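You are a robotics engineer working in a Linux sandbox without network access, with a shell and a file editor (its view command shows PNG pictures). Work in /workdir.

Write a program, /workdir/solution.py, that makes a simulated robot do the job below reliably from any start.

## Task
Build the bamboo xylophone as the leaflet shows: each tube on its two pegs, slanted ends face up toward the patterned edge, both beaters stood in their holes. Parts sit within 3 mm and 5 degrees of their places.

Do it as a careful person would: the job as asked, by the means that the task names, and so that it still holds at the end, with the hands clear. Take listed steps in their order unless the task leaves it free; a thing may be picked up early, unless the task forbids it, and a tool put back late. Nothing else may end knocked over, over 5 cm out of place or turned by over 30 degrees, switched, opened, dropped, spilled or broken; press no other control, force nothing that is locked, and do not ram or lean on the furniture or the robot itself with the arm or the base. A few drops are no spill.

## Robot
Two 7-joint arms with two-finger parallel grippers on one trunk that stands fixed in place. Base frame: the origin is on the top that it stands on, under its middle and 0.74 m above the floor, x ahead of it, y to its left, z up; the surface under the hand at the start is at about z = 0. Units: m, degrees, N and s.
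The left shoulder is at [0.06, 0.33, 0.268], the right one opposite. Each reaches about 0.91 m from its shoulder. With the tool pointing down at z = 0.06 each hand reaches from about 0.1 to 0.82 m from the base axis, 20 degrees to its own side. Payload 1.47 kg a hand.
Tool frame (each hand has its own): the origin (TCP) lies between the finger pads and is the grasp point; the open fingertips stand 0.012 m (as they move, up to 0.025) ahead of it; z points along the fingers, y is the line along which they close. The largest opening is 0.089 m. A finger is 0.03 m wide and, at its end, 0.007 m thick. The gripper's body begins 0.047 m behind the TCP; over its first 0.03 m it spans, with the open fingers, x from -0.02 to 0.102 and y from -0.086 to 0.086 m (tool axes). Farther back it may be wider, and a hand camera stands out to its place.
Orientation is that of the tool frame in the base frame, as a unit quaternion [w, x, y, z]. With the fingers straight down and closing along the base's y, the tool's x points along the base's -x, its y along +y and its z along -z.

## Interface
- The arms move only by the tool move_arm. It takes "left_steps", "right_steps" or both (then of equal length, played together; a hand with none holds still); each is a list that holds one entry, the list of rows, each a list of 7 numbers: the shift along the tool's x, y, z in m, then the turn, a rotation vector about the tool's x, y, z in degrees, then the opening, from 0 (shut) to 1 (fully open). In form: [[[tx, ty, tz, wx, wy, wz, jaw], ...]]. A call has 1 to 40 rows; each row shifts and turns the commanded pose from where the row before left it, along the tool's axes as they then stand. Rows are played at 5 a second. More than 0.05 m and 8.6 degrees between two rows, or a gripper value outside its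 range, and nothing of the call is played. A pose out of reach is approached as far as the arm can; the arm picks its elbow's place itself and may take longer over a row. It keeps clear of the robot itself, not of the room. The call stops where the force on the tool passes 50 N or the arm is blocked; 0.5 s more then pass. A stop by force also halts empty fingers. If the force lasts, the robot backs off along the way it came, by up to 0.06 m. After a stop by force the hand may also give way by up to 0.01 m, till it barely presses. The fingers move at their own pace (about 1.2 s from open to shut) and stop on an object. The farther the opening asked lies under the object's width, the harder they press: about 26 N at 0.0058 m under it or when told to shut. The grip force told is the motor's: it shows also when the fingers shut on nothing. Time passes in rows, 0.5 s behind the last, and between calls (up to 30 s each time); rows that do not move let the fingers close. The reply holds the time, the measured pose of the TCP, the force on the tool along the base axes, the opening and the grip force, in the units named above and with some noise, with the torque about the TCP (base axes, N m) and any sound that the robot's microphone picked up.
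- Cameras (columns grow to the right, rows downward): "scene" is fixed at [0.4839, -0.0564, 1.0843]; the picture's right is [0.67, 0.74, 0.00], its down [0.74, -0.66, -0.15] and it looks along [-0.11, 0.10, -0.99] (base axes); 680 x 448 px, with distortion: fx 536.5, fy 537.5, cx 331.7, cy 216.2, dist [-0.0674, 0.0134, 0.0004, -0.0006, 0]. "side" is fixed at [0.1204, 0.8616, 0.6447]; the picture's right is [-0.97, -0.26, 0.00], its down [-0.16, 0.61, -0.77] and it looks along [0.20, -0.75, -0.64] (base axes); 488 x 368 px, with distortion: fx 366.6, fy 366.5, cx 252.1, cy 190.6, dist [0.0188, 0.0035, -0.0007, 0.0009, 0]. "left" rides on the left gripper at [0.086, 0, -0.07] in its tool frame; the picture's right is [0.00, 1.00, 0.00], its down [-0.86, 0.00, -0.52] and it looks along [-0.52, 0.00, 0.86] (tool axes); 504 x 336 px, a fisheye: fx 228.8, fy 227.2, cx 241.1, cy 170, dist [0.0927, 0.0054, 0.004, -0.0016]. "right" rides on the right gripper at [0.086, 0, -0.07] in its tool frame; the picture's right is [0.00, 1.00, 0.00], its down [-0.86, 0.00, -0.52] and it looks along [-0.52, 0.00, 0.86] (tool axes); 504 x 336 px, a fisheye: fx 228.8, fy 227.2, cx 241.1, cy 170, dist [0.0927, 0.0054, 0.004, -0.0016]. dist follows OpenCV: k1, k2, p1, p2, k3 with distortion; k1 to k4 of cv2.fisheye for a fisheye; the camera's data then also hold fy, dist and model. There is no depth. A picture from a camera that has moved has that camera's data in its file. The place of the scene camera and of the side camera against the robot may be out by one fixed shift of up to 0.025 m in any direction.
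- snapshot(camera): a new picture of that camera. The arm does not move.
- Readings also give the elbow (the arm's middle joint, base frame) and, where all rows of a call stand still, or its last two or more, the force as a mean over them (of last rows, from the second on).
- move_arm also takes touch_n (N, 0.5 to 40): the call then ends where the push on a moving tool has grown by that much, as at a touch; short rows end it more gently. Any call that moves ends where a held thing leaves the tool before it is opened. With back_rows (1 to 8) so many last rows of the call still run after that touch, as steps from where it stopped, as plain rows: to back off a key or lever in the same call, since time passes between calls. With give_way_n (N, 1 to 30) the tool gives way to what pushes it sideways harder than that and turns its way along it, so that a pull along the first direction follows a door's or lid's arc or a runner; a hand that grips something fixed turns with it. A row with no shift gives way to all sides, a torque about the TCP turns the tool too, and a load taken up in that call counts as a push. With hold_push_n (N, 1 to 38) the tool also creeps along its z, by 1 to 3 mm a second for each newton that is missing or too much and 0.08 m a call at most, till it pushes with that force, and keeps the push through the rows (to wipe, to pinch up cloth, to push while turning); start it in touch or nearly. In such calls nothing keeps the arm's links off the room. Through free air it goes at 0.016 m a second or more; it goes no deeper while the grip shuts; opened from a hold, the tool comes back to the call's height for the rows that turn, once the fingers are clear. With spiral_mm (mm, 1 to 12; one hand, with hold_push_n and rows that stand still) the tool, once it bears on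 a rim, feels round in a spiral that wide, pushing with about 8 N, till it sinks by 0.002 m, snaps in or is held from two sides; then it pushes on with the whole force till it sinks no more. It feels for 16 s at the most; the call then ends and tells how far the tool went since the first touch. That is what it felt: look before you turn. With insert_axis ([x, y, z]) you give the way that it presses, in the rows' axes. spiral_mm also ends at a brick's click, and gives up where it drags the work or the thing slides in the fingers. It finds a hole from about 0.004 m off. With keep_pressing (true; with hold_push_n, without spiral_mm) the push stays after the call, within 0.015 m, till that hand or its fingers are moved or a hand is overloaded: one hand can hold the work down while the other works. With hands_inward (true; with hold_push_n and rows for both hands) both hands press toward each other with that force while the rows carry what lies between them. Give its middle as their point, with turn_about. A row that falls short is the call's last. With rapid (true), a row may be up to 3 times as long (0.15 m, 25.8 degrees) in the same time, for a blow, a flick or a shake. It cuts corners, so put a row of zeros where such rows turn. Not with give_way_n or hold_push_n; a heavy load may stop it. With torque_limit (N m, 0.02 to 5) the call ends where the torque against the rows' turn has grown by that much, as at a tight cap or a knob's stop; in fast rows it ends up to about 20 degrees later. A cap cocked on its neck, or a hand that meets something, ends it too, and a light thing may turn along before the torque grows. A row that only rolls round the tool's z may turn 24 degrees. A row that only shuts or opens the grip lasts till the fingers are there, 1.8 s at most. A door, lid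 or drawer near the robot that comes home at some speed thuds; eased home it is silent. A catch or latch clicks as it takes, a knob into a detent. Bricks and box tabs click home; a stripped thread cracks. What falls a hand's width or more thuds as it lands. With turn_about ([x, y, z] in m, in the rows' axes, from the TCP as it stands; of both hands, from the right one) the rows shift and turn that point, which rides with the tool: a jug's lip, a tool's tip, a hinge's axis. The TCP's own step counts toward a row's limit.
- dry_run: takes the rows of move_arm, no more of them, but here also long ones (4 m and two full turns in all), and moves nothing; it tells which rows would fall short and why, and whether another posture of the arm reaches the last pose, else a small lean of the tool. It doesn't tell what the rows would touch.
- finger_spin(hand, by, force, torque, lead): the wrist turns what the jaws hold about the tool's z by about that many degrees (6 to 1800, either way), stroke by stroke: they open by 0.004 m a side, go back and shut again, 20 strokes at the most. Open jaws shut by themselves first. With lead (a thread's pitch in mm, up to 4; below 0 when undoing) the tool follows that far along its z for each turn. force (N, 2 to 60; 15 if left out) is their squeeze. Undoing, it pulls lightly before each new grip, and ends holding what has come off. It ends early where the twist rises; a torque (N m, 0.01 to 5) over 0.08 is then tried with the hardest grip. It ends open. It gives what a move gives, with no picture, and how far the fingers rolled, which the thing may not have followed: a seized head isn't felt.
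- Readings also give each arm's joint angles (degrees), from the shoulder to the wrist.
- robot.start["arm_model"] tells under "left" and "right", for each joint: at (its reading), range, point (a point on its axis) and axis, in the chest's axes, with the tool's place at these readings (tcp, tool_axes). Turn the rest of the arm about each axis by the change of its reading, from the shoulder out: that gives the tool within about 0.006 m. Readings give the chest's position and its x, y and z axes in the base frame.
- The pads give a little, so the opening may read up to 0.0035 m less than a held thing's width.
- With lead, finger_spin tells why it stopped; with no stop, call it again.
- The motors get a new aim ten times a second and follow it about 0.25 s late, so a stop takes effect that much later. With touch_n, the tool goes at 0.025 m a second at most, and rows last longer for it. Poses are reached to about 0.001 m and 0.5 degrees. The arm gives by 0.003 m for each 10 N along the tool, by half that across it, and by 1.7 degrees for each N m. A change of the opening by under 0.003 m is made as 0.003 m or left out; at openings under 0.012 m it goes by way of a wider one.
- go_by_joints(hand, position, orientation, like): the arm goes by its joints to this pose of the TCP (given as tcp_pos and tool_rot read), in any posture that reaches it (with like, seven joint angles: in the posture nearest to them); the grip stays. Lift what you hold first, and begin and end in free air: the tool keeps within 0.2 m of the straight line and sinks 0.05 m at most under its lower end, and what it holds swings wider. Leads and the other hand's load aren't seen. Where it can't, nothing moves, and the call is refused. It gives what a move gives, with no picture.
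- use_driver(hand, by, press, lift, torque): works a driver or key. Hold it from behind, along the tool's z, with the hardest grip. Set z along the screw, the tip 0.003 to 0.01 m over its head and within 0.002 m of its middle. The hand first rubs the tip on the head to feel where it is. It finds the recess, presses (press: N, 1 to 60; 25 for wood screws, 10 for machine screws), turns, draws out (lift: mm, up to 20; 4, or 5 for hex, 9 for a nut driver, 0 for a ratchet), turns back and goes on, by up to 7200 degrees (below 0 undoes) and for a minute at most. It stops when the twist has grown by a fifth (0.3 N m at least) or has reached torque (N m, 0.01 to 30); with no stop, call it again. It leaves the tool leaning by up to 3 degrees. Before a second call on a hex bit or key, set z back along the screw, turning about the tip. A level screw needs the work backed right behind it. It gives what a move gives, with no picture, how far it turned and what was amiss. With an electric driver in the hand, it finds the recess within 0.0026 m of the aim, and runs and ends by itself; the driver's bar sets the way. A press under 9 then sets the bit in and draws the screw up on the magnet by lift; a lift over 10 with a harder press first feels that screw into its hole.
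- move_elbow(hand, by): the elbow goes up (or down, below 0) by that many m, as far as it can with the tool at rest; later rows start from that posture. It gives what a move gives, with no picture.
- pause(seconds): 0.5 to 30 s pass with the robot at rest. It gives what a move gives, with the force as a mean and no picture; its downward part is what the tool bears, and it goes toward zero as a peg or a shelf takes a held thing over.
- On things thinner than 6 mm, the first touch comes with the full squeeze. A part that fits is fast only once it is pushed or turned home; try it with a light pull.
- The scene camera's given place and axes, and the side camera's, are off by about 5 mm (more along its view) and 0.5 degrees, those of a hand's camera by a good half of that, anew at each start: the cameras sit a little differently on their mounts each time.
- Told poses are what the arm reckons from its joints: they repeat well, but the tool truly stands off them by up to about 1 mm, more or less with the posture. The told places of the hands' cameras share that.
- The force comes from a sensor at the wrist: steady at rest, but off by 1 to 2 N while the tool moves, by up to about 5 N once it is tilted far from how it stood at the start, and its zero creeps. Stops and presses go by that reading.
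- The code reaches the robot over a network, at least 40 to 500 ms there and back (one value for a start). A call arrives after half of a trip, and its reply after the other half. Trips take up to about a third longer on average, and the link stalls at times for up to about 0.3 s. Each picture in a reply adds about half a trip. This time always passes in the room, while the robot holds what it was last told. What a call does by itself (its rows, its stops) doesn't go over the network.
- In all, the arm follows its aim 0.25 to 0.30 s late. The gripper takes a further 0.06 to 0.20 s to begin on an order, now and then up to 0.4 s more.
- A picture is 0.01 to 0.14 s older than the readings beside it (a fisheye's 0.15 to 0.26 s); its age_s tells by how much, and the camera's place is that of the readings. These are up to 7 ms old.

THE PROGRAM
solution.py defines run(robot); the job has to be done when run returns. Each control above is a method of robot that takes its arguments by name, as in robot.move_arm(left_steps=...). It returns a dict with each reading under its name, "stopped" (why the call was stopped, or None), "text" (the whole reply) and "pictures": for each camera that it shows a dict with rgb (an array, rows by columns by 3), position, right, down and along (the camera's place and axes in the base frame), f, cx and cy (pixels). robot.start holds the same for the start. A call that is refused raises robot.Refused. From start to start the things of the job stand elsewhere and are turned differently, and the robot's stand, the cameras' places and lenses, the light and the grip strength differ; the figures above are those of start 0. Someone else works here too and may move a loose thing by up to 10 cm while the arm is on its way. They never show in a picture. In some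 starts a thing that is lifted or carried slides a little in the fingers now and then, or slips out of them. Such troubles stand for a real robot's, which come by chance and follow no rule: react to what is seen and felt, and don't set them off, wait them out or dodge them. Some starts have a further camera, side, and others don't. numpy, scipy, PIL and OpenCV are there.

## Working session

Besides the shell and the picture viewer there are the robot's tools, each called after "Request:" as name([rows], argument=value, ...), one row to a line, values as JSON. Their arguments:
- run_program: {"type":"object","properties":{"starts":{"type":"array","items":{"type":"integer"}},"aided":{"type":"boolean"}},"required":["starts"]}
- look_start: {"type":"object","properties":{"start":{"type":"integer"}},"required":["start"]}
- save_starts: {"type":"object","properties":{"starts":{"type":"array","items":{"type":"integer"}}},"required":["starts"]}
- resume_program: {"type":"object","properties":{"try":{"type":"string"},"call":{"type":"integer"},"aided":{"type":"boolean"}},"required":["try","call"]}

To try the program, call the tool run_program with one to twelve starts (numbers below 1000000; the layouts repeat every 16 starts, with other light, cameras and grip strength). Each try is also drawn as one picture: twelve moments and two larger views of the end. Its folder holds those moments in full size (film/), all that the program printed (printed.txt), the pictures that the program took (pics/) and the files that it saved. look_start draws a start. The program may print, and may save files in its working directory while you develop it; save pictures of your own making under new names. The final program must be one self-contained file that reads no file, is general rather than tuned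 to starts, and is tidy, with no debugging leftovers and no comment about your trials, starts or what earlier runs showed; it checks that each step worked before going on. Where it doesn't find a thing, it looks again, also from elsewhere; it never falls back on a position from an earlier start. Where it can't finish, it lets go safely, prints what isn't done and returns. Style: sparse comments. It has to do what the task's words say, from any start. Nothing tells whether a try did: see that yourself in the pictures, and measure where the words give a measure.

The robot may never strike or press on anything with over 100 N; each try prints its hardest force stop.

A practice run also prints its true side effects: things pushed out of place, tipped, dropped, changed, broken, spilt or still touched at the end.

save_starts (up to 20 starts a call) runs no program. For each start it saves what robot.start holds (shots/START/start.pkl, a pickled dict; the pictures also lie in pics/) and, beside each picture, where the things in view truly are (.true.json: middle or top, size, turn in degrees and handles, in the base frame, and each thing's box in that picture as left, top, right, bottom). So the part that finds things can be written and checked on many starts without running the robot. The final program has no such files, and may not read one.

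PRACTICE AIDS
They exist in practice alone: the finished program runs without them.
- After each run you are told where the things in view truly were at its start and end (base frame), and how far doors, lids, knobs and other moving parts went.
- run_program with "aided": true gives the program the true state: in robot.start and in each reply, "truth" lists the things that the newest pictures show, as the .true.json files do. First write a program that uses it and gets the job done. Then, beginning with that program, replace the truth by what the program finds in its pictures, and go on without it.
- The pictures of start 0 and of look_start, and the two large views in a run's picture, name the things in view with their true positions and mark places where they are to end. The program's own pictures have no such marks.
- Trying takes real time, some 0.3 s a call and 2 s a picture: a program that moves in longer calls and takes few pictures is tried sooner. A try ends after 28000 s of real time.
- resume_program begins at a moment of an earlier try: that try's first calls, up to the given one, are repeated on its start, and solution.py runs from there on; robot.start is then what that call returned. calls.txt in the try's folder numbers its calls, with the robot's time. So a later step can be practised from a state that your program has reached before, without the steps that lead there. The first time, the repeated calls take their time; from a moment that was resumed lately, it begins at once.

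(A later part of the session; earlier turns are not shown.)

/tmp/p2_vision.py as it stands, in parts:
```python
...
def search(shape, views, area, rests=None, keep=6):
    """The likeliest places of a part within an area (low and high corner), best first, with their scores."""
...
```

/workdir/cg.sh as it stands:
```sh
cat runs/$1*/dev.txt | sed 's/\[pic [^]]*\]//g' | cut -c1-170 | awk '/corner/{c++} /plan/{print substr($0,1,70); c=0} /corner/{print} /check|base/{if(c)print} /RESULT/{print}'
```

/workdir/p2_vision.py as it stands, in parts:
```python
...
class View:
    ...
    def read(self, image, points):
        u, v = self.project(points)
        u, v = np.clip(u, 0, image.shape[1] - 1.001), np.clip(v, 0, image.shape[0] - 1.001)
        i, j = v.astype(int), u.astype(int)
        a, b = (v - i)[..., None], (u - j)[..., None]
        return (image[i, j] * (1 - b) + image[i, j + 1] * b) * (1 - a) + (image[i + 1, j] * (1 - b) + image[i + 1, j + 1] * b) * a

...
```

Request:
run_program(starts=[119,121,122,123,124,125,126,127,128,129,130,131])

```text
start 119: the program ran to its end; ended at 883 s after 596 calls; force stops 0; side effects: none; picture: runs/052_start119/film.png
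truly, at the start (base frame, m): xylophone board middle [0.405, 0.033, 0.009], turned 174.0 degrees; trestle middle [0.33, -0.287, 0.07], turned -101.0 degrees; beater middle [0.354, -0.165, 0.063], turned -101.0 degrees; trestle middle [0.377, -0.296, 0.07], turned -101.0 degrees; beater middle [0.401, -0.174, 0.063], turned -101.0 degrees; pink banded bamboo tube middle [0.16, 0.2, 0.009], turned -63.0 degrees; purple banded bamboo tube middle [0.205, -0.241, 0.009], turned 180.0 degrees; blue banded bamboo tube middle [0.327, 0.195, 0.009], turned 75.0 degrees; teal banded bamboo tube middle [0.259, 0.438, 0.009], turned -97.0 degrees; green banded bamboo tube middle [0.186, -0.019, 0.009], turned 32.0 degrees; yellow banded bamboo tube middle [0.346, 0.261, 0.009], turned -89.0 degrees; orange banded bamboo tube middle [0.165, 0.532, 0.009], turned 100.0 degrees; red banded bamboo tube middle [0.318, 0.37, 0.009], turned -79.0 degrees; lantern leaflet middle [0.551, -0.33, 0.133], turned 90.0 degrees; trestle stand middle [0.356, -0.278, 0.009], turned -101.0 degrees; xylophone leaflet middle [0.558, 0.381, 0.133], turned -93.0 degrees
truly, at the end (base frame, m): xylophone board middle [0.406, 0.033, 0.009], turned 174.0 degrees; trestle middle [0.409, 0.072, 0.07], turned 168.0 degrees; beater middle [0.531, -0.004, 0.063], turned -95.0 degrees; trestle middle [0.401, -0.007, 0.07], turned -179.0 degrees; beater middle [0.535, 0.045, 0.063], turned -51.0 degrees; pink banded bamboo tube middle [0.503, 0.023, 0.066], turned 174.0 degrees; purple banded bamboo tube middle [0.476, 0.025, 0.074], turned 174.0 degrees; blue banded bamboo tube middle [0.448, 0.028, 0.082], turned 175.0 degrees; teal banded bamboo tube middle [0.42, 0.03, 0.09], turned 175.0 degrees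; green banded bamboo tube middle [0.393, 0.034, 0.098], turned 174.0 degrees; yellow banded bamboo tube middle [0.365, 0.036, 0.106], turned 174.0 degrees; orange banded bamboo tube middle [0.337, 0.039, 0.114], turned 174.0 degrees; red banded bamboo tube middle [0.309, 0.042, 0.122], turned 174.0 degrees
the beater 2 leans
The xylophone is built.
cpu 71 pics 131

start 121: the program ran to its end; ended at 861 s after 626 calls; force stops 0; side effects: none; picture: runs/052_start121/film.png
truly, at the start (base frame, m): xylophone board middle [0.452, -0.009, 0.009], turned 0.0 degrees; trestle middle [0.342, -0.331, 0.07], turned -94.0 degrees; beater middle [0.353, -0.207, 0.063], turned -94.0 degrees; trestle middle [0.39, -0.335, 0.07], turned -94.0 degrees; beater middle [0.401, -0.211, 0.063], turned -94.0 degrees; pink banded bamboo tube middle [0.312, 0.53, 0.009], turned -77.0 degrees; purple banded bamboo tube middle [0.216, -0.314, 0.009], turned -98.0 degrees; blue banded bamboo tube middle [0.244, 0.11, 0.009], turned -90.0 degrees; teal banded bamboo tube middle [0.252, 0.411, 0.009], turned -170.0 degrees; green banded bamboo tube middle [0.159, -0.155, 0.009], turned 0.0 degrees; yellow banded bamboo tube middle [0.209, -0.009, 0.009], turned 174.0 degrees; orange banded bamboo tube middle [0.264, 0.293, 0.009], turned -84.0 degrees; red banded bamboo tube middle [0.204, 0.231, 0.009], turned -98.0 degrees; trestle stand middle [0.367, -0.32, 0.009], turned -94.0 degrees; lantern leaflet middle [0.551, -0.38, 0.133], turned 90.0 degrees; grooved post middle [0.715, 0.175, 0.073], turned 90.0 degrees
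truly, at the end (base frame, m): xylophone board middle [0.452, -0.009, 0.009], turned 0.0 degrees; trestle middle [0.454, 0.03, 0.07], turned 6.0 degrees; beater middle [0.324, -0.034, 0.063], turned -91.0 degrees; trestle middle [0.454, -0.049, 0.07], turned -7.0 degrees; beater middle [0.325, 0.016, 0.063], turned -45.0 degrees; pink banded bamboo tube middle [0.355, -0.009, 0.066], turned -1.0 degrees; purple banded bamboo tube middle [0.383, -0.008, 0.074], turned -1.0 degrees; blue banded bamboo tube middle [0.41, -0.009, 0.082], turned -1.0 degrees; teal banded bamboo tube middle [0.439, -0.009, 0.09], turned 0.0 degrees; green banded bamboo tube middle [0.467, -0.01, 0.098], turned 0.0 degrees; yellow banded bamboo tube middle [0.495, -0.01, 0.106], turned 0.0 degrees; orange banded bamboo tube middle [0.522, -0.009, 0.114], turned 0.0 degrees; red banded bamboo tube middle [0.551, -0.009, 0.122], turned 0.0 degrees
the beater 2 leans
the beater 2 leans
The xylophone is built.
cpu 72 pics 136

start 122: the program ran to its end; ended at 1011 s after 674 calls; force stops 0; side effects: none; picture: runs/052_start122/film.png
truly, at the start (base frame, m): xylophone board middle [0.456, -0.213, 0.009], turned -175.0 degrees; trestle middle [0.269, -0.531, 0.07], turned -111.0 degrees; beater middle [0.315, -0.415, 0.063], turned -111.0 degrees; trestle middle [0.314, -0.548, 0.07], turned -111.0 degrees; beater middle [0.359, -0.432, 0.063], turned -111.0 degrees; pink banded bamboo tube middle [0.176, 0.056, 0.009], turned -138.0 degrees; purple banded bamboo tube middle [0.221, -0.337, 0.009], turned 95.0 degrees; blue banded bamboo tube middle [0.158, -0.122, 0.009], turned 1.0 degrees; teal banded bamboo tube middle [0.186, 0.201, 0.009], turned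 -139.0 degrees; green banded bamboo tube middle [0.052, -0.497, 0.009], turned -163.0 degrees; yellow banded bamboo tube middle [0.417, -0.061, 0.009], turned 86.0 degrees; orange banded bamboo tube middle [0.343, 0.073, 0.009], turned -97.0 degrees; red banded bamboo tube middle [0.348, 0.013, 0.009], turned -92.0 degrees; trestle stand middle [0.296, -0.527, 0.009], turned -111.0 degrees; xylophone leaflet middle [0.559, 0.18, 0.133], turned -90.0 degrees; grooved post middle [0.715, -0.025, 0.073], turned 90.0 degrees
truly, at the end (base frame, m): xylophone board middle [0.456, -0.213, 0.009], turned -175.0 degrees; trestle middle [0.451, -0.174, 0.07], turned 178.0 degrees; beater middle [0.582, -0.177, 0.063], turned -86.0 degrees; trestle middle [0.458, -0.253, 0.07], turned -169.0 degrees; beater middle [0.585, -0.227, 0.063], turned -85.0 degrees; pink banded bamboo tube middle [0.554, -0.206, 0.066], turned -176.0 degrees; purple banded bamboo tube middle [0.526, -0.208, 0.074], turned -176.0 degrees; blue banded bamboo tube middle [0.499, -0.21, 0.082], turned -176.0 degrees; teal banded bamboo tube middle [0.471, -0.212, 0.09], turned -175.0 degrees; green banded bamboo tube middle [0.442, -0.215, 0.098], turned -175.0 degrees; yellow banded bamboo tube middle [0.415, -0.217, 0.106], turned -175.0 degrees; orange banded bamboo tube middle [0.387, -0.219, 0.114], turned -175.0 degrees; red banded bamboo tube middle [0.359, -0.221, 0.122], turned -175.0 degrees
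the left arm stopped: stopped in row 38 (left hand): the held thing left the tool; the commanded pose is now the measured one; looking again
The xylophone is built.
cpu 80 pics 147

start 123: the program ran to its end; ended at 1103 s after 834 calls; force stops 0; side effects: none; picture: runs/052_start123/film.png
truly, at the start (base frame, m): xylophone board middle [0.341, 0.082, 0.009], turned -93.0 degrees; trestle middle [0.329, -0.261, 0.07], turned -89.0 degrees; beater middle [0.328, -0.137, 0.063], turned -89.0 degrees; trestle middle [0.377, -0.26, 0.07], turned -89.0 degrees; beater middle [0.376, -0.136, 0.063], turned -89.0 degrees; pink banded bamboo tube middle [0.391, 0.4, 0.009], turned -73.0 degrees; purple banded bamboo tube middle [0.212, -0.229, 0.009], turned 79.0 degrees; blue banded bamboo tube middle [0.543, 0.11, 0.009], turned -162.0 degrees; teal banded bamboo tube middle [0.35, 0.53, 0.009], turned -167.0 degrees; green banded bamboo tube middle [0.169, -0.077, 0.009], turned -21.0 degrees; yellow banded bamboo tube middle [0.169, 0.119, 0.009], turned -148.0 degrees; orange banded bamboo tube middle [0.285, 0.273, 0.009], turned 91.0 degrees; red banded bamboo tube middle [0.229, 0.329, 0.009], turned -101.0 degrees; lantern leaflet middle [0.551, -0.28, 0.133], turned 90.0 degrees; trestle stand middle [0.352, -0.247, 0.009], turned -89.0 degrees; grooved post middle [0.715, 0.275, 0.073], turned 90.0 degrees
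truly, at the end (base frame, m): xylophone board middle [0.341, 0.082, 0.009], turned -93.0 degrees; trestle middle [0.302, 0.083, 0.07], turned -100.0 degrees; beater middle [0.373, 0.208, 0.063], turned -48.0 degrees; trestle middle [0.381, 0.079, 0.07], turned -86.0 degrees; beater middle [0.323, 0.211, 0.063], turned -49.0 degrees; pink banded bamboo tube middle [0.347, 0.18, 0.066], turned -92.0 degrees; purple banded bamboo tube middle [0.346, 0.153, 0.074], turned -93.0 degrees; blue banded bamboo tube middle [0.344, 0.125, 0.082], turned -93.0 degrees; teal banded bamboo tube middle [0.342, 0.097, 0.09], turned -93.0 degrees; green banded bamboo tube middle [0.34, 0.069, 0.098], turned -93.0 degrees; yellow banded bamboo tube middle [0.34, 0.041, 0.106], turned -93.0 degrees; orange banded bamboo tube middle [0.339, 0.013, 0.114], turned -93.0 degrees; red banded bamboo tube middle [0.337, -0.015, 0.122], turned -93.0 degrees
the blue tube is not where it was; looking again
The xylophone is built.
cpu 93 pics 189

start 124: the program ran to its end; ended at 812 s after 594 calls; force stops 0; side effects: none; picture: runs/052_start124/film.png
truly, at the start (base frame, m): xylophone board middle [0.454, 0.092, 0.009], turned -164.0 degrees; trestle middle [0.334, -0.221, 0.07], turned -97.0 degrees; beater middle [0.35, -0.097, 0.063], turned -97.0 degrees; trestle middle [0.382, -0.227, 0.07], turned -97.0 degrees; beater middle [0.397, -0.103, 0.063], turned -97.0 degrees; pink banded bamboo tube middle [0.244, 0.331, 0.009], turned 110.0 degrees; purple banded bamboo tube middle [0.146, 0.016, 0.009], turned -52.0 degrees; blue banded bamboo tube middle [0.2, 0.183, 0.009], turned -29.0 degrees; teal banded bamboo tube middle [0.302, 0.566,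 0.009], turned -128.0 degrees; green banded bamboo tube middle [0.137, -0.14, 0.009], turned -58.0 degrees; yellow banded bamboo tube middle [0.352, 0.252, 0.009], turned -95.0 degrees; orange banded bamboo tube middle [0.272, 0.472, 0.009], turned -90.0 degrees; red banded bamboo tube middle [0.289, 0.414, 0.009], turned 76.0 degrees; trestle stand middle [0.359, -0.21, 0.009], turned -97.0 degrees; lantern leaflet middle [0.551, -0.28, 0.133], turned 90.0 degrees; xylophone leaflet middle [0.56, 0.477, 0.133], turned -93.0 degrees
truly, at the end (base frame, m): xylophone board middle [0.454, 0.093, 0.009], turned -164.0 degrees; trestle middle [0.442, 0.131, 0.07], turned -170.0 degrees; beater middle [0.569, 0.153, 0.063], turned -73.0 degrees; trestle middle [0.464, 0.054, 0.07], turned -157.0 degrees; beater middle [0.583, 0.105, 0.063], turned -92.0 degrees; pink banded bamboo tube middle [0.549, 0.121, 0.066], turned -164.0 degrees; purple banded bamboo tube middle [0.522, 0.113, 0.074], turned -164.0 degrees; blue banded bamboo tube middle [0.495, 0.104, 0.082], turned -164.0 degrees; teal banded bamboo tube middle [0.468, 0.097, 0.09], turned -164.0 degrees; green banded bamboo tube middle [0.442, 0.089, 0.098], turned -164.0 degrees; yellow banded bamboo tube middle [0.415, 0.081, 0.106], turned -164.0 degrees; orange banded bamboo tube middle [0.388, 0.073, 0.114], turned -164.0 degrees; red banded bamboo tube middle [0.36, 0.066, 0.122], turned -163.0 degrees
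the beater 2 leans
The xylophone is built.
cpu 72 pics 131

start 125: the program ran to its end; ended at 825 s after 547 calls; force stops 0; side effects: none; picture: runs/052_start125/film.png
truly, at the start (base frame, m): xylophone board middle [0.382, 0.105, 0.009], turned -96.0 degrees; trestle middle [0.341, -0.251, 0.07], turned -78.0 degrees; beater middle [0.317, -0.129, 0.063], turned -78.0 degrees; trestle middle [0.388, -0.241, 0.07], turned -78.0 degrees; beater middle [0.364, -0.119, 0.063], turned -78.0 degrees; pink banded bamboo tube middle [0.253, 0.431, 0.009], turned -85.0 degrees; purple banded bamboo tube middle [0.183, 0.151, 0.009], turned 51.0 degrees; blue banded bamboo tube middle [0.33, 0.329, 0.009], turned -90.0 degrees; teal banded bamboo tube middle [0.331, 0.602, 0.009], turned -85.0 degrees; green banded bamboo tube middle [0.208, -0.141, 0.009], turned 2.0 degrees; yellow banded bamboo tube middle [0.309, 0.293, 0.009], turned -90.0 degrees; orange banded bamboo tube middle [0.299, 0.503, 0.009], turned -83.0 degrees; red banded bamboo tube middle [0.318, 0.373, 0.009], turned -95.0 degrees; lantern leaflet middle [0.551, -0.28, 0.133], turned 90.0 degrees; trestle stand middle [0.362, -0.233, 0.009], turned -78.0 degrees; urn handle middle [0.27, 0.908, 0.045], turned -90.0 degrees
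truly, at the end (base frame, m): xylophone board middle [0.382, 0.105, 0.009], turned -96.0 degrees; trestle middle [0.343, 0.109, 0.07], turned -103.0 degrees; beater middle [0.421, 0.228, 0.063], turned -51.0 degrees; trestle middle [0.422, 0.1, 0.07], turned -90.0 degrees; beater middle [0.371, 0.235, 0.063], turned -51.0 degrees; pink banded bamboo tube middle [0.394, 0.204, 0.066], turned -96.0 degrees; purple banded bamboo tube middle [0.391, 0.176, 0.074], turned -96.0 degrees; blue banded bamboo tube middle [0.387, 0.148, 0.082], turned -96.0 degrees; teal banded bamboo tube middle [0.384, 0.12, 0.09], turned -96.0 degrees; green banded bamboo tube middle [0.38, 0.092, 0.098], turned -96.0 degrees; yellow banded bamboo tube middle [0.378, 0.065, 0.106], turned -97.0 degrees; orange banded bamboo tube middle [0.375, 0.036, 0.114], turned -96.0 degrees; red banded bamboo tube middle [0.372, 0.009, 0.122], turned -96.0 degrees
The xylophone is built.
cpu 65 pics 120

start 126: the program ran to its end; ended at 821 s after 604 calls; force stops 0; side effects: none; picture: runs/052_start126/film.png
truly, at the start (base frame, m): xylophone board middle [0.306, 0.231, 0.009], turned 175.0 degrees; trestle middle [0.326, -0.026, 0.07], turned -98.0 degrees; beater middle [0.345, 0.097, 0.063], turned -98.0 degrees; trestle middle [0.373, -0.033, 0.07], turned -98.0 degrees; beater middle [0.392, 0.09, 0.063], turned -98.0 degrees; pink banded bamboo tube middle [0.294, 0.57, 0.009], turned -102.0 degrees; purple banded bamboo tube middle [0.118, 0.009, 0.009], turned 130.0 degrees; blue banded bamboo tube middle [0.288, 0.427, 0.009], turned -99.0 degrees; teal banded bamboo tube middle [0.23, 0.675, 0.009], turned 35.0 degrees; green banded bamboo tube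 middle [0.189, -0.175, 0.009], turned -14.0 degrees; yellow banded bamboo tube middle [0.262, 0.376, 0.009], turned -85.0 degrees; orange banded bamboo tube middle [0.131, 0.506, 0.009], turned -68.0 degrees; red banded bamboo tube middle [0.335, 0.486, 0.009], turned -87.0 degrees; lantern leaflet middle [0.551, -0.18, 0.133], turned 90.0 degrees; trestle stand middle [0.351, -0.016, 0.009], turned -98.0 degrees; xylophone leaflet middle [0.554, 0.563, 0.133], turned -92.0 degrees
truly, at the end (base frame, m): xylophone board middle [0.307, 0.232, 0.009], turned 175.0 degrees; trestle middle [0.309, 0.271, 0.07], turned 169.0 degrees; beater middle [0.432, 0.197, 0.063], turned -95.0 degrees; trestle middle [0.303, 0.192, 0.07], turned -178.0 degrees; beater middle [0.436, 0.247, 0.063], turned -95.0 degrees; pink banded bamboo tube middle [0.406, 0.224, 0.066], turned 175.0 degrees; purple banded bamboo tube middle [0.378, 0.226, 0.074], turned 176.0 degrees; blue banded bamboo tube middle [0.35, 0.228, 0.082], turned 176.0 degrees; teal banded bamboo tube middle [0.321, 0.231, 0.09], turned 176.0 degrees; green banded bamboo tube middle [0.294, 0.233, 0.098], turned 175.0 degrees; yellow banded bamboo tube middle [0.266, 0.235, 0.106], turned 175.0 degrees; orange banded bamboo tube middle [0.238, 0.237, 0.114], turned 175.0 degrees; red banded bamboo tube middle [0.21, 0.239, 0.122], turned 176.0 degrees
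the beater 1 leans
The xylophone is built.
cpu 77 pics 134

start 127: the program ran to its end; ended at 1000 s after 733 calls; force stops 0; side effects: none; picture: runs/052_start127/film.png
truly, at the start (base frame, m): xylophone board middle [0.298, 0.049, 0.009], turned -2.0 degrees; trestle middle [0.364, -0.325, 0.07], turned -92.0 degrees; beater middle [0.37, -0.201, 0.063], turned -92.0 degrees; trestle middle [0.412, -0.327, 0.07], turned -92.0 degrees; beater middle [0.418, -0.202, 0.063], turned -92.0 degrees; pink banded bamboo tube middle [0.327, 0.356, 0.009], turned -73.0 degrees; purple banded bamboo tube middle [0.195, -0.244, 0.009], turned 178.0 degrees; blue banded bamboo tube middle [0.318, 0.236, 0.009], turned -86.0 degrees; teal banded bamboo tube middle [0.338, 0.48, 0.009], turned 12.0 degrees; green banded bamboo tube middle [0.356, -0.123, 0.009], turned 73.0 degrees; yellow banded bamboo tube middle [0.362, 0.188, 0.009], turned -86.0 degrees; orange banded bamboo tube middle [0.41, 0.444, 0.009], turned -1.0 degrees; red banded bamboo tube middle [0.284, 0.287, 0.009], turned -90.0 degrees; trestle stand middle [0.389, -0.313, 0.009], turned -92.0 degrees; lantern leaflet middle [0.551, -0.38, 0.133], turned 90.0 degrees; xylophone leaflet middle [0.566, 0.371, 0.133], turned -91.0 degrees
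truly, at the end (base frame, m): xylophone board middle [0.297, 0.049, 0.009], turned -2.0 degrees; trestle middle [0.3, 0.089, 0.07], turned 5.0 degrees; beater middle [0.171, 0.077, 0.063], turned -47.0 degrees; trestle middle [0.297, 0.009, 0.07], turned -9.0 degrees; beater middle [0.169, 0.028, 0.063], turned -47.0 degrees; pink banded bamboo tube middle [0.198, 0.053, 0.066], turned -2.0 degrees; purple banded bamboo tube middle [0.227, 0.052, 0.074], turned -2.0 degrees; blue banded bamboo tube middle [0.254, 0.051, 0.082], turned -2.0 degrees; teal banded bamboo tube middle [0.282, 0.05, 0.09], turned -2.0 degrees; green banded bamboo tube middle [0.311, 0.048, 0.098], turned -2.0 degrees; yellow banded bamboo tube middle [0.338, 0.048, 0.106], turned -2.0 degrees; orange banded bamboo tube middle [0.367, 0.047, 0.114], turned -2.0 degrees; red banded bamboo tube middle [0.394, 0.047, 0.122], turned -2.0 degrees
the beater 2 leans
the beater 2 leans
the beater 2 leans
The xylophone is built.
cpu 76 pics 163

start 128: the program ran to its end; ended at 1045 s after 640 calls; force stops 0; side effects: none; picture: runs/052_start128/film.png
truly, at the start (base frame, m): xylophone board middle [0.464, -0.017, 0.009], turned -174.0 degrees; trestle middle [0.354, -0.297, 0.07], turned -86.0 degrees; beater middle [0.347, -0.172, 0.063], turned -86.0 degrees; trestle middle [0.402, -0.293, 0.07], turned -86.0 degrees; beater middle [0.395, -0.169, 0.063], turned -86.0 degrees; pink banded bamboo tube middle [0.368, 0.17, 0.009], turned 101.0 degrees; purple banded bamboo tube middle [0.216, -0.312, 0.009], turned 117.0 degrees; blue banded bamboo tube middle [0.171, 0.168, 0.009], turned -79.0 degrees; teal banded bamboo tube middle [0.29, 0.495, 0.009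], turned -128.0 degrees; green banded bamboo tube middle [0.226, -0.169, 0.009], turned -143.0 degrees; yellow banded bamboo tube middle [0.166, -0.011, 0.009], turned -128.0 degrees; orange banded bamboo tube middle [0.313, 0.368, 0.009], turned -98.0 degrees; red banded bamboo tube middle [0.319, 0.316, 0.009], turned -87.0 degrees; trestle stand middle [0.377, -0.282, 0.009], turned -86.0 degrees; lantern leaflet middle [0.551, -0.38, 0.133], turned 90.0 degrees; grooved post middle [0.715, 0.175, 0.073], turned 90.0 degrees
truly, at the end (base frame, m): xylophone board middle [0.465, -0.017, 0.009], turned -174.0 degrees; trestle middle [0.46, 0.022, 0.07], turned 179.0 degrees; beater middle [0.589, 0.024, 0.063], turned -84.0 degrees; trestle middle [0.468, -0.057, 0.07], turned -167.0 degrees; beater middle [0.594, -0.027, 0.063], turned -84.0 degrees; pink banded bamboo tube middle [0.563, -0.006, 0.066], turned -174.0 degrees; purple banded bamboo tube middle [0.535, -0.009, 0.074], turned -174.0 degrees; blue banded bamboo tube middle [0.507, -0.012, 0.082], turned -173.0 degrees; teal banded bamboo tube middle [0.479, -0.016, 0.09], turned -173.0 degrees; green banded bamboo tube middle [0.452, -0.019, 0.098], turned -174.0 degrees; yellow banded bamboo tube middle [0.424, -0.021, 0.106], turned -174.0 degrees; orange banded bamboo tube middle [0.396, -0.025, 0.114], turned -174.0 degrees; red banded bamboo tube middle [0.368, -0.027, 0.122], turned -174.0 degrees
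the green tube is not where it was; looking again
The xylophone is built.
cpu 80 pics 143

start 129: the program ran to its end; ended at 786 s after 557 calls; force stops 0; side effects: none; picture: runs/052_start129/film.png
truly, at the start (base frame, m): xylophone board middle [0.294, 0.071, 0.009], turned -168.0 degrees; trestle middle [0.333, -0.25, 0.07], turned -91.0 degrees; beater middle [0.337, -0.125, 0.063], turned -91.0 degrees; trestle middle [0.381, -0.251, 0.07], turned -91.0 degrees; beater middle [0.385, -0.126, 0.063], turned -91.0 degrees; pink banded bamboo tube middle [0.224, 0.576, 0.009], turned -109.0 degrees; purple banded bamboo tube middle [0.202, -0.208, 0.009], turned 152.0 degrees; blue banded bamboo tube middle [0.257, 0.286, 0.009], turned -96.0 degrees; teal banded bamboo tube middle [0.29, 0.483, 0.009], turned -91.0 degrees; green banded bamboo tube middle [0.074, -0.149, 0.009], turned 131.0 degrees; yellow banded bamboo tube middle [0.292, 0.222, 0.009], turned -85.0 degrees; orange banded bamboo tube middle [0.273, 0.403, 0.009], turned -99.0 degrees; red banded bamboo tube middle [0.295, 0.336, 0.009], turned -95.0 degrees; trestle stand middle [0.357, -0.237, 0.009], turned -91.0 degrees; lantern leaflet middle [0.551, -0.33, 0.133], turned 90.0 degrees; xylophone leaflet middle [0.561, 0.422, 0.133], turned -91.0 degrees
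truly, at the end (base frame, m): xylophone board middle [0.294, 0.071, 0.009], turned -168.0 degrees; trestle middle [0.285, 0.109, 0.07], turned -174.0 degrees; beater middle [0.412, 0.123, 0.063], turned -78.0 degrees; trestle middle [0.302, 0.032, 0.07], turned -161.0 degrees; beater middle [0.424, 0.074, 0.063], turned -78.0 degrees; pink banded bamboo tube middle [0.39, 0.091, 0.066], turned -168.0 degrees; purple banded bamboo tube middle [0.363, 0.085, 0.074], turned -168.0 degrees; blue banded bamboo tube middle [0.336, 0.08, 0.082], turned -168.0 degrees; teal banded bamboo tube middle [0.308, 0.074, 0.09], turned -168.0 degrees; green banded bamboo tube middle [0.281, 0.069, 0.098], turned -168.0 degrees; yellow banded bamboo tube middle [0.254, 0.061, 0.106], turned -167.0 degrees; orange banded bamboo tube middle [0.227, 0.055, 0.114], turned -167.0 degrees; red banded bamboo tube middle [0.199, 0.049, 0.122], turned -167.0 degrees
The xylophone is built.
cpu 68 pics 123

start 130: the program ran to its end; ended at 1126 s after 724 calls; force stops 0; side effects: none; picture: runs/052_start130/film.png
truly, at the start (base frame, m): xylophone board middle [0.437, -0.004, 0.009], turned 23.0 degrees; trestle middle [0.348, -0.346, 0.07], turned -79.0 degrees; beater middle [0.326, -0.223, 0.063], turned -79.0 degrees; trestle middle [0.395, -0.337, 0.07], turned -79.0 degrees; beater middle [0.373, -0.214, 0.063], turned -79.0 degrees; pink banded bamboo tube middle [0.264, 0.336, 0.009], turned -90.0 degrees; purple banded bamboo tube middle [0.145, -0.162, 0.009], turned 172.0 degrees; blue banded bamboo tube middle [0.173, 0.168, 0.009], turned -98.0 degrees; teal banded bamboo tube middle [0.236, 0.506, 0.009], turned -42.0 degrees; green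 banded bamboo tube middle [0.252, -0.307, 0.009], turned -172.0 degrees; yellow banded bamboo tube middle [0.186, 0.006, 0.009], turned -53.0 degrees; orange banded bamboo tube middle [0.315, 0.394, 0.009], turned -85.0 degrees; red banded bamboo tube middle [0.327, 0.279, 0.009], turned -88.0 degrees; lantern leaflet middle [0.551, -0.38, 0.133], turned 90.0 degrees; trestle stand middle [0.369, -0.328, 0.009], turned -79.0 degrees; xylophone leaflet middle [0.556, 0.366, 0.133], turned -87.0 degrees
truly, at the end (base frame, m): xylophone board middle [0.437, -0.004, 0.009], turned 23.0 degrees; trestle middle [0.423, 0.033, 0.07], turned 30.0 degrees; beater middle [0.311, -0.032, 0.063], turned -65.0 degrees; trestle middle [0.455, -0.04, 0.07], turned 16.0 degrees; beater middle [0.331, -0.078, 0.063], turned -68.0 degrees; pink banded bamboo tube middle [0.348, -0.043, 0.066], turned 23.0 degrees; purple banded bamboo tube middle [0.374, -0.032, 0.074], turned 23.0 degrees; blue banded bamboo tube middle [0.4, -0.021, 0.082], turned 23.0 degrees; teal banded bamboo tube middle [0.425, -0.009, 0.09], turned 23.0 degrees; green banded bamboo tube middle [0.45, 0.001, 0.098], turned 24.0 degrees; yellow banded bamboo tube middle [0.476, 0.012, 0.106], turned 23.0 degrees; orange banded bamboo tube middle [0.502, 0.023, 0.114], turned 23.0 degrees; red banded bamboo tube middle [0.528, 0.034, 0.122], turned 23.0 degrees
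the beater 2 leans
the beater 1 leans
the beater 1 leans
The xylophone is built.
cpu 78 pics 160

start 131: the program ran to its end; ended at 807 s after 553 calls; force stops 0; side effects: none; picture: runs/052_start131/film.png
truly, at the start (base frame, m): xylophone board middle [0.257, 0.079, 0.009], turned 164.0 degrees; trestle middle [0.329, -0.235, 0.07], turned -88.0 degrees; beater middle [0.326, -0.111, 0.063], turned -88.0 degrees; trestle middle [0.377, -0.234, 0.07], turned -88.0 degrees; beater middle [0.374, -0.109, 0.063], turned -88.0 degrees; pink banded bamboo tube middle [0.387, 0.403, 0.009], turned -75.0 degrees; purple banded bamboo tube middle [0.102, -0.178, 0.009], turned 27.0 degrees; blue banded bamboo tube middle [0.517, 0.078, 0.009], turned -124.0 degrees; teal banded bamboo tube middle [0.203, 0.577, 0.009], turned 109.0 degrees; green banded bamboo tube middle [0.275, -0.21, 0.009], turned 177.0 degrees; yellow banded bamboo tube middle [0.338, 0.311, 0.009], turned -111.0 degrees; orange banded bamboo tube middle [0.269, 0.459, 0.009], turned -90.0 degrees; red banded bamboo tube middle [0.246, 0.509, 0.009], turned -92.0 degrees; lantern leaflet middle [0.551, -0.28, 0.133], turned 90.0 degrees; trestle stand middle [0.352, -0.221, 0.009], turned -88.0 degrees; grooved post middle [0.715, 0.275, 0.073], turned 90.0 degrees
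truly, at the end (base frame, m): xylophone board middle [0.257, 0.079, 0.009], turned 164.0 degrees; trestle middle [0.267, 0.117, 0.07], turned 158.0 degrees; beater middle [0.373, 0.021, 0.063], turned -60.0 degrees; trestle middle [0.246, 0.04, 0.07], turned 171.0 degrees; beater middle [0.387, 0.069, 0.063], turned -61.0 degrees; pink banded bamboo tube middle [0.352, 0.051, 0.066], turned 165.0 degrees; purple banded bamboo tube middle [0.325, 0.059, 0.074], turned 164.0 degrees; blue banded bamboo tube middle [0.299, 0.067, 0.082], turned 164.0 degrees; teal banded bamboo tube middle [0.272, 0.075, 0.09], turned 164.0 degrees; green banded bamboo tube middle [0.245, 0.081, 0.098], turned 164.0 degrees; yellow banded bamboo tube middle [0.218, 0.089, 0.106], turned 164.0 degrees; orange banded bamboo tube middle [0.191, 0.096, 0.114], turned 164.0 degrees; red banded bamboo tube middle [0.164, 0.104, 0.122], turned 164.0 degrees
The xylophone is built.
cpu 66 pics 123
```

```bash
cd /workdir && for s in 119 121 124 126 127 130; do echo "--- $s"; sed -n '/== beater 1/,$p' runs/052_start$s/dev.txt | sed 's/\[pic [0-9]* c[0-9]* t=\([0-9]*\)\]/@\1/g' | grep -E "check beater|leans|corner|^==" | sed -E 's/check (beater .) \[[^]]*\]/\1/; s/ +/ /g' | cut -c1-130; done
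```

```text
--- 119
== beater 1 306.6 653.3
 @663 beater 1 [0.67 0.89 0. 0.89] [ 2.83 -1.71 -0.05]
 @667 beater 1 [0.67 0.89 0. 0.89] [-0.35 0.15 0.01]
 corner [ 1.24 -1.75 0. ] [ 0.39 0.51 -0. ] [-1.6 0.9 -0.1]
 beater 1 [0.67 0.89 0. 0.89] [-0.38 0.55 -0. ]
== beater 2 306.6 702.0
 @712 beater 2 [0.67 0.89 0. 0.89] [ 3.03 -1.99 -0.06]
 @716 beater 2 [0.67 0.89 0. 0.89] [-0.19 -0.15 0. ]
 corner [ 1.12 -1.31 0. ] [ 0.38 0.69 -0. ] [-1.4 0.3 0. ]
 beater 2 [0.67 0.89 0. 0.89] [ 2.26 3.44 -0.08]
the beater 2 leans
== beater 2 306.6 749.2
 @759 beater 2 [0.67 0.89 0. 0.89] [-0.1 -0.46 0.02]
 @763 beater 2 [0.67 0.89 0. 0.89] [-0.18 0.34 -0.01]
 corner [ 0.88 -1.57 0. ] [ 1.33 0.46 -0. ] [-0.4 -1.1 -0.5]
 beater 2 [0.67 0.89 0. 0.89] [ 2.46 1.69 -0.04]
 beater 1 [0.8 0.93 0. 0.93] [ 0.67 0.35 -0. ]
 beater 2 [0.8 0.85 0. 0.85] [ 2.7 1.98 -0.06]
--- 121
== beater 1 607.0 521.5
 @617 beater 1 [0.67 0.89 0. 0.89] [ 2.55 -0.97 -0.04]
 @620 beater 1 [0.67 0.89 0. 0.89] [ 0.38 -0.12 -0.01]
 corner [-1.19 1.04 0. ] [-0.03 -0.49 -0. ] [ 0.6 1.6 -0.4]
 beater 1 [0.67 0.89 0. 0.89] [ 1.52 -0.29 -0.01]
== beater 2 650.9 521.5
 @661 beater 2 [0.67 0.89 0. 0.89] [ 0.95 -1.21 -0.01]
 @665 beater 2 [0.67 0.89 0. 0.89] [-0.01 -0.14 -0. ]
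 corner [-1.4 1.04 0. ] [-0.8 -0.43 -0. ] [1.7 1.4 0.1]
 beater 2 [0.67 0.89 0. 0.89] [-3.81 -1.97 -0.09]
the beater 2 leans
== beater 2 694.8 521.5
 @704 beater 2 [0.67 0.89 0. 0.89] [-0.14 -0.29 -0.01]
 @708 beater 2 [0.67 0.89 0. 0.89] [0.21 0.13 0.01]
 corner [-1.19 1.12 0. ] [ 1.87 -0.43 -0. ] [ 0.6 1.3 -0.3]
 beater 2 [0.67 0.89 0. 0.89] [-9.07 -0.67 -0.41]
the beater 2 leans
== beater 2 735.3 521.5
 @748 beater 2 [0.67 0.89 0. 0.89] [-0.15 -0.14 -0.02]
 @752 beater 2 [0.67 0.89 0. 0.89] [-0.12 0.26 -0.01]
 corner [-0.99 1.19 0. ] [-0.15 0.12 -0. ] [1.9 0.1 0. ]
 beater 2 [0.67 0.89 0. 0.89] [-0.92 0.51 -0.01]
 beater 1 [0.8 0.94 0. 0.94] [-0.59 -0.49 -0. ]
 beater 2 [0.8 0.96 0. 0.96] [-0.83 -0.1 -0. ]
--- 124
== beater 1 375.3 597.1
 @609 beater 1 [0.67 0.89 0. 0.89] [ 2.01 -1.99 -0.04]
 @613 beater 1 [0.67 0.89 0. 0.89] [-0.14 0.42 0.01]
 corner [ 1.41 -0.87 0. ] [-0.27 0.66 -0. ] [-1.6 -0.9 -0.3]
 beater 1 [0.67 0.89 0. 0.89] [-0.4 -0.03 -0. ]
== beater 2 375.3 645.8
 @655 beater 2 [0.67 0.89 0. 0.89] [ 2.09 -2.5 -0.05]
 @658 beater 2 [0.67 0.89 0. 0.89] [-0.12 0.07 0. ]
 corner [ 1.94 -0.99 0. ] [ 1.07 1. -0. ] [-1.4 -2.2 0. ]
 beater 2 [0.67 0.89 0. 0.89] [ 6.56 -5.09 -0.34]
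the beater 2 leans
== beater 2 375.3 690.1
 @699 beater 2 [0.67 0.89 0. 0.89] [ 0.24 -0.25 -0.03]
 @702 beater 2 [0.67 0.81 0. 0.81] [-0.64 -0.31 0.02]
 corner [ 1.53 -1.04 0. ] [ 0.14 0.9 -0. ] [ 0.1 -2. -0.2]
 beater 2 [0.67 0.85 0. 0.85] [-0.85 0.4 -0. ]
 beater 1 [0.73 0.83 0. 0.83] [ 0.79 0.12 -0. ]
 beater 2 [0.8 0.97 0. 0.97] [ 0.56 0.36 -0. ]
--- 126
== beater 1 238.2 610.9
 @622 beater 1 [0.67 0.89 0. 0.89] [ 1.62 -3.53 -0.08]
 @626 beater 1 [0.67 0.89 0. 0.89] [-0.12 0.01 0. ]
 corner [ 1.27 -1.74 0. ] [ 0.59 0.04 -0. ] [-0.5 -0.4 -0.4]
 beater 1 [0.67 0.89 0. 0.89] [ 1.23 3.6 -0.07]
the beater 1 leans
== beater 1 238.2 654.0
 @665 beater 1 [0.67 0.89 0. 0.89] [ 0.42 0.15 -0.01]
 @669 beater 1 [0.67 0.89 0. 0.89] [ 0.14 0.41 -0.02]
 corner [ 1.41 -1.58 0. ] [ 0.68 0.49 -0. ] [-1.3 -0.7 -0.9]
 beater 1 [0.67 0.89 0. 0.89] [-0.16 -1.03 -0.01]
== beater 2 238.2 696.4
 @706 beater 2 [0.67 0.89 0. 0.89] [-0.15 -0.47 -0. ]
 @709 beater 2 [0.67 0.89 0. 0.89] [-0.24 -0.03 -0. ]
 corner [ 1.34 -1.64 0. ] [ 0.11 1.13 -0. ] [-0.9 -1.6 -0.1]
 beater 2 [0.67 0.89 0. 0.89] [-0.51 0.69 -0. ]
 beater 1 [0.8 0.94 0. 0.94] [ 0.65 -0.01 -0. ]
 beater 2 [0.8 0.92 0. 0.92] [ 0.54 0.16 -0. ]
--- 127
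== beater 1 617.2 572.8
 @627 beater 1 [0.67 0.89 0. 0.89] [ 2.39 -1.47 -0.04]
 @631 beater 1 [0.67 0.89 0. 0.89] [ 0.27 -0.12 -0.01]
 corner [-0.88 1.58 0. ] [-0.4 0.6 -0. ] [-0.5 -0.2 -0.1]
 beater 1 [0.56 0.85 0. 0.85] [ 1.18 0.31 -0.01]
== beater 2 662.8 572.8
 @672 beater 2 [0.67 0.89 0. 0.89] [ 2.62 -1.73 -0.05]
 @676 beater 2 [0.67 0.89 0. 0.89] [ 0.5 -0.12 -0.02]
 corner [-1.02 0.9 0. ] [-1.02 -0.4 -0. ] [-0.2 1. 0.2]
 beater 2 [0.67 0.89 0. 0.89] [-2.96 -1.64 -0.06]
 beater 1 [0.67 0.95 0. 0.95] [-0.07 0.42 -0. ]
 beater 2 [0.8 0.96 0. 0.96] [-3.42 -1.54 -0.07]
the beater 2 leans
== beater 2 784.6 744.4
 @794 beater 2 [0.67 0.89 0. 0.89] [-0.23 -0.08 -0.01]
 @798 beater 2 [0.67 0.89 0. 0.89] [0.14 0.08 0.01]
 corner [-1.4 1.22 0. ] [ 0.09 0.57 -0. ] [ 1. -0.4 0. ]
 beater 2 [0.67 0.89 0. 0.89] [ -1.6 -10.3 -0.54]
the beater 2 leans
== beater 2 826.6 744.4
 @836 beater 2 [0.67 0.85 0. 0.85] [-0.38 -0.1 -0.02]
 @839 beater 2 [0.67 0.78 0. 0.78] [0.36 0.29 0.04]
 corner [-0.93 1.37 0. ] [ 0.5 -0.22 -0. ] [0.5 0.6 0.1]
 beater 2 [0.67 0.79 0. 0.79] [10.98 -3.91 -0.68]
the beater 2 leans
== beater 2 867.3 744.4
 @876 beater 2 [0.67 0.85 0. 0.85] [ 0.27 0.43 -0.01]
 @880 beater 2 [0.67 0.89 0. 0.89] [-0.33 -0.18 0.03]
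 corner [-0.92 1.34 0. ] [-0.07 0.29 -0. ] [-0.1 0.9 -0.1]
 beater 2 [0.67 0.85 0. 0.85] [ 1.36 -0.69 -0.01]
 beater 1 [0.8 0.97 0. 0.97] [-0.32 0.64 -0. ]
 beater 2 [0.8 0.97 0. 0.97] [ 0.74 -0.61 -0. ]
--- 130
== beater 1 691.8 641.1
 @705 beater 1 [0.67 0.89 0. 0.89] [ 2.09 -0.67 -0.02]
 @709 beater 1 [0.67 0.89 0. 0.89] [ 0.21 0.12 -0. ]
 corner [-1.67 0.74 0. ] [-0.62 -0.49 -0. ] [ 1.4 0.9 -0.7]
 beater 1 [0.67 0.89 0. 0.89] [-2.88 -1.93 -0.06]
== beater 2 742.8 641.1
 @756 beater 2 [0.67 0.89 0. 0.89] [ 2.73 -1.02 -0.04]
 @760 beater 2 [0.67 0.89 0. 0.89] [ 0.33 0.11 -0.01]
 corner [-2.24 0.61 0. ] [-0.88 -0.48 -0. ] [1.7 1.2 0.3]
 beater 2 [0.67 0.89 0. 0.89] [-5.18 -5.38 -0.28]
the beater 2 leans
== beater 2 794.5 641.1
 @806 beater 2 [0.67 0.89 0. 0.89] [-0.34 0.44 0. ]
 @810 beater 2 [0.67 0.81 0. 0.81] [0.86 0.33 0.06]
 corner [-1.63 1.08 0. ] [ 0.2 -0.59 -0. ] [0. 2.4 0.2]
 beater 2 [0.67 0.81 0. 0.81] [ 0.52 -0.02 -0. ]
 beater 1 [0.84 0.95 0. 0.95] [-3.32 -2.72 -0.09]
the beater 1 leans
 beater 2 [0.8 0.94 0. 0.94] [ 1.56 -0.42 -0.01]
== beater 1 927.2 882.6
 @938 beater 1 [0.67 0.89 0. 0.89] [-0.11 0.43 0.01]
 @943 beater 1 [0.67 0.89 0. 0.89] [-0.06 0.41 0.01]
 corner [-2.08 0.4 0. ] [ 0.04 -0.1 -0. ] [2.1 1.2 0. ]
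 beater 1 [0.67 0.89 0. 0.89] [-7.17 -3.62 -0.32]
the beater 1 leans
== beater 1 975.1 882.6
 @989 beater 1 [0.67 0.89 0. 0.89] [ 0.28 -0.39 0.01]
 @993 beater 1 [0.67 0.89 0. 0.89] [ 0.5 -0.28 0.02]
 corner [-1.76 0.5 0. ] [ 1.52 -0.67 -0. ] [1.1 2.4 0.2]
 beater 1 [0.67 0.89 0. 0.89] [-0.94 -0.9 -0.01]
 beater 1 [0.8 0.96 0. 0.96] [-0.23 -0.29 -0. ]
 beater 2 [0.8 0.96 0. 0.96] [-0.02 -0.61 -0. ]
```

```bash
cd /workdir; grep -n "BEATER" p1_geom.py
```

```text
105:BEATER_HOLES = [(-0.127, 0.025), (-0.127, -0.025)]
106:STAND_TRESTLES, STAND_BEATERS = ([(x, 0.024), (x, -0.024)] for x in (0.0135, -0.1115))
112:BEATER_FOOT, BEATER_HEAD = 0.004, 0.1131
162:    for hole, radius in zip(LEG_HOLES[0] + LEG_HOLES[1] + BEATER_HOLES, [0.0046] * 4 + [0.0037] * 2):
200:    shape = Shape(BEATER_HEAD * Z, 'red', Z)
201:    shape.rod((BEATER_HEAD - 0.005) * Z, (BEATER_HEAD + 0.005) * Z, 0.0079, 'red')
203:        shape.rim((BEATER_HEAD + side * 0.0058) * Z, side * Z, 0.0079, 'red', 'end', 24, group=1)
209:    shape.rod((BEATER_FOOT + 0.003) * Z, (BEATER_HEAD - 0.006) * Z, 0.003, 'bamboo')
210:    shape.rim((BEATER_FOOT + 0.0018) * Z, -Z, 0.0027, 'bamboo', 'end', 12, group=2)
211:    shape.spot(grid([-0.003, 0.003], [-0.003, 0.003], [BEATER_HEAD]), 'red', 0.6)
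212:    shape.spot(grid([-0.015, 0.015], [-0.015, 0.015], [BEATER_HEAD]), 'red', -1)
216:    shape.feet = np.array([BEATER_FOOT * Z])
```

```bash
cd /workdir && cat > e69.py <<'EOF'
import glob,re,numpy as np
after=[];pairs=[]
for f in sorted(glob.glob('runs/04[356]_*/dev.txt')+glob.glob('runs/05[02]_*/dev.txt')):
    L=open(f).read().splitlines(); last={}; flag=False; n=0
    for l in L:
        if 'corner [' in l: flag=True
        m=re.search(r'check (beater \d) \[.*\] \[(.*)\] \[(.*)\]',l)
        if m:
            v=np.array(m.group(3).split(),float)
            if flag: after.append(np.hypot(*v[:2])); last[m.group(1)]=v; flag=False
            elif m.group(1) in last and np.hypot(*last[m.group(1)][:2])<3.5:
                pairs.append((np.hypot(*last[m.group(1)][:2]),np.hypot(*v[:2]),f[5:17])); del last[m.group(1)]
a=np.array(after); print(len(a),np.histogram(a,[0,.5,1,1.5,2,2.5,3,3.5,4,5,7,20])[0])
for p in sorted(pairs)[-32:]: print('%.1f -> %.1f %s'%p, end=' | ')
print(); print([('%.1f -> %.1f %s'%p) for p in pairs if p[1]-p[0]>1])
EOF
python3 e69.py
```

```text
187 [23 40 31 10  4 15 12 12  7  7 26]
2.0 -> 0.2 052_start123 | 2.2 -> 0.7 046_start91/ | 2.2 -> 2.4 050_start109 | 2.3 -> 0.2 045_start106 | 2.5 -> 3.2 046_start91/ | 2.7 -> 0.6 045_start75/ | 2.7 -> 3.9 043_start61/ | 2.7 -> 2.8 046_start89/ | 2.7 -> 2.7 043_start62/ | 2.8 -> 3.5 045_start76/ | 2.8 -> 3.1 052_start128 | 2.8 -> 3.4 052_start122 | 2.9 -> 4.7 045_start79/ | 2.9 -> 0.8 046_start84/ | 3.0 -> 3.8 043_start72/ | 3.0 -> 4.3 045_start73/ | 3.0 -> 3.9 043_start72/ | 3.0 -> 3.6 043_start72/ | 3.0 -> 3.3 052_start119 | 3.0 -> 3.6 045_start75/ | 3.0 -> 0.4 052_start129 | 3.1 -> 3.1 046_start85/ | 3.2 -> 3.6 043_start69/ | 3.4 -> 3.8 045_start80/ | 3.4 -> 3.8 052_start127 | 3.4 -> 5.4 043_start90/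 | 3.4 -> 20.7 050_start108 | 3.5 -> 4.3 052_start130 | 3.5 -> 4.2 046_start88/ | 3.5 -> 3.5 045_start70/ | 3.5 -> 4.7 043_start61/ | 3.5 -> 4.1 046_start84/ | 
['2.7 -> 3.9 043_start61/', '3.5 -> 4.7 043_start61/', '0.2 -> 4.5 043_start64/', '0.5 -> 2.0 043_start64/', '3.4 -> 5.4 043_start90/', '3.0 -> 4.3 045_start73/', '2.9 -> 4.7 045_start79/', '1.3 -> 2.3 045_start80/', '0.7 -> 1.9 046_start83/', '0.3 -> 1.6 046_start88/', '3.4 -> 20.7 050_start108', '0.7 -> 1.9 050_start109', '1.3 -> 2.4 050_start117', '0.5 -> 1.6 052_start130']
```

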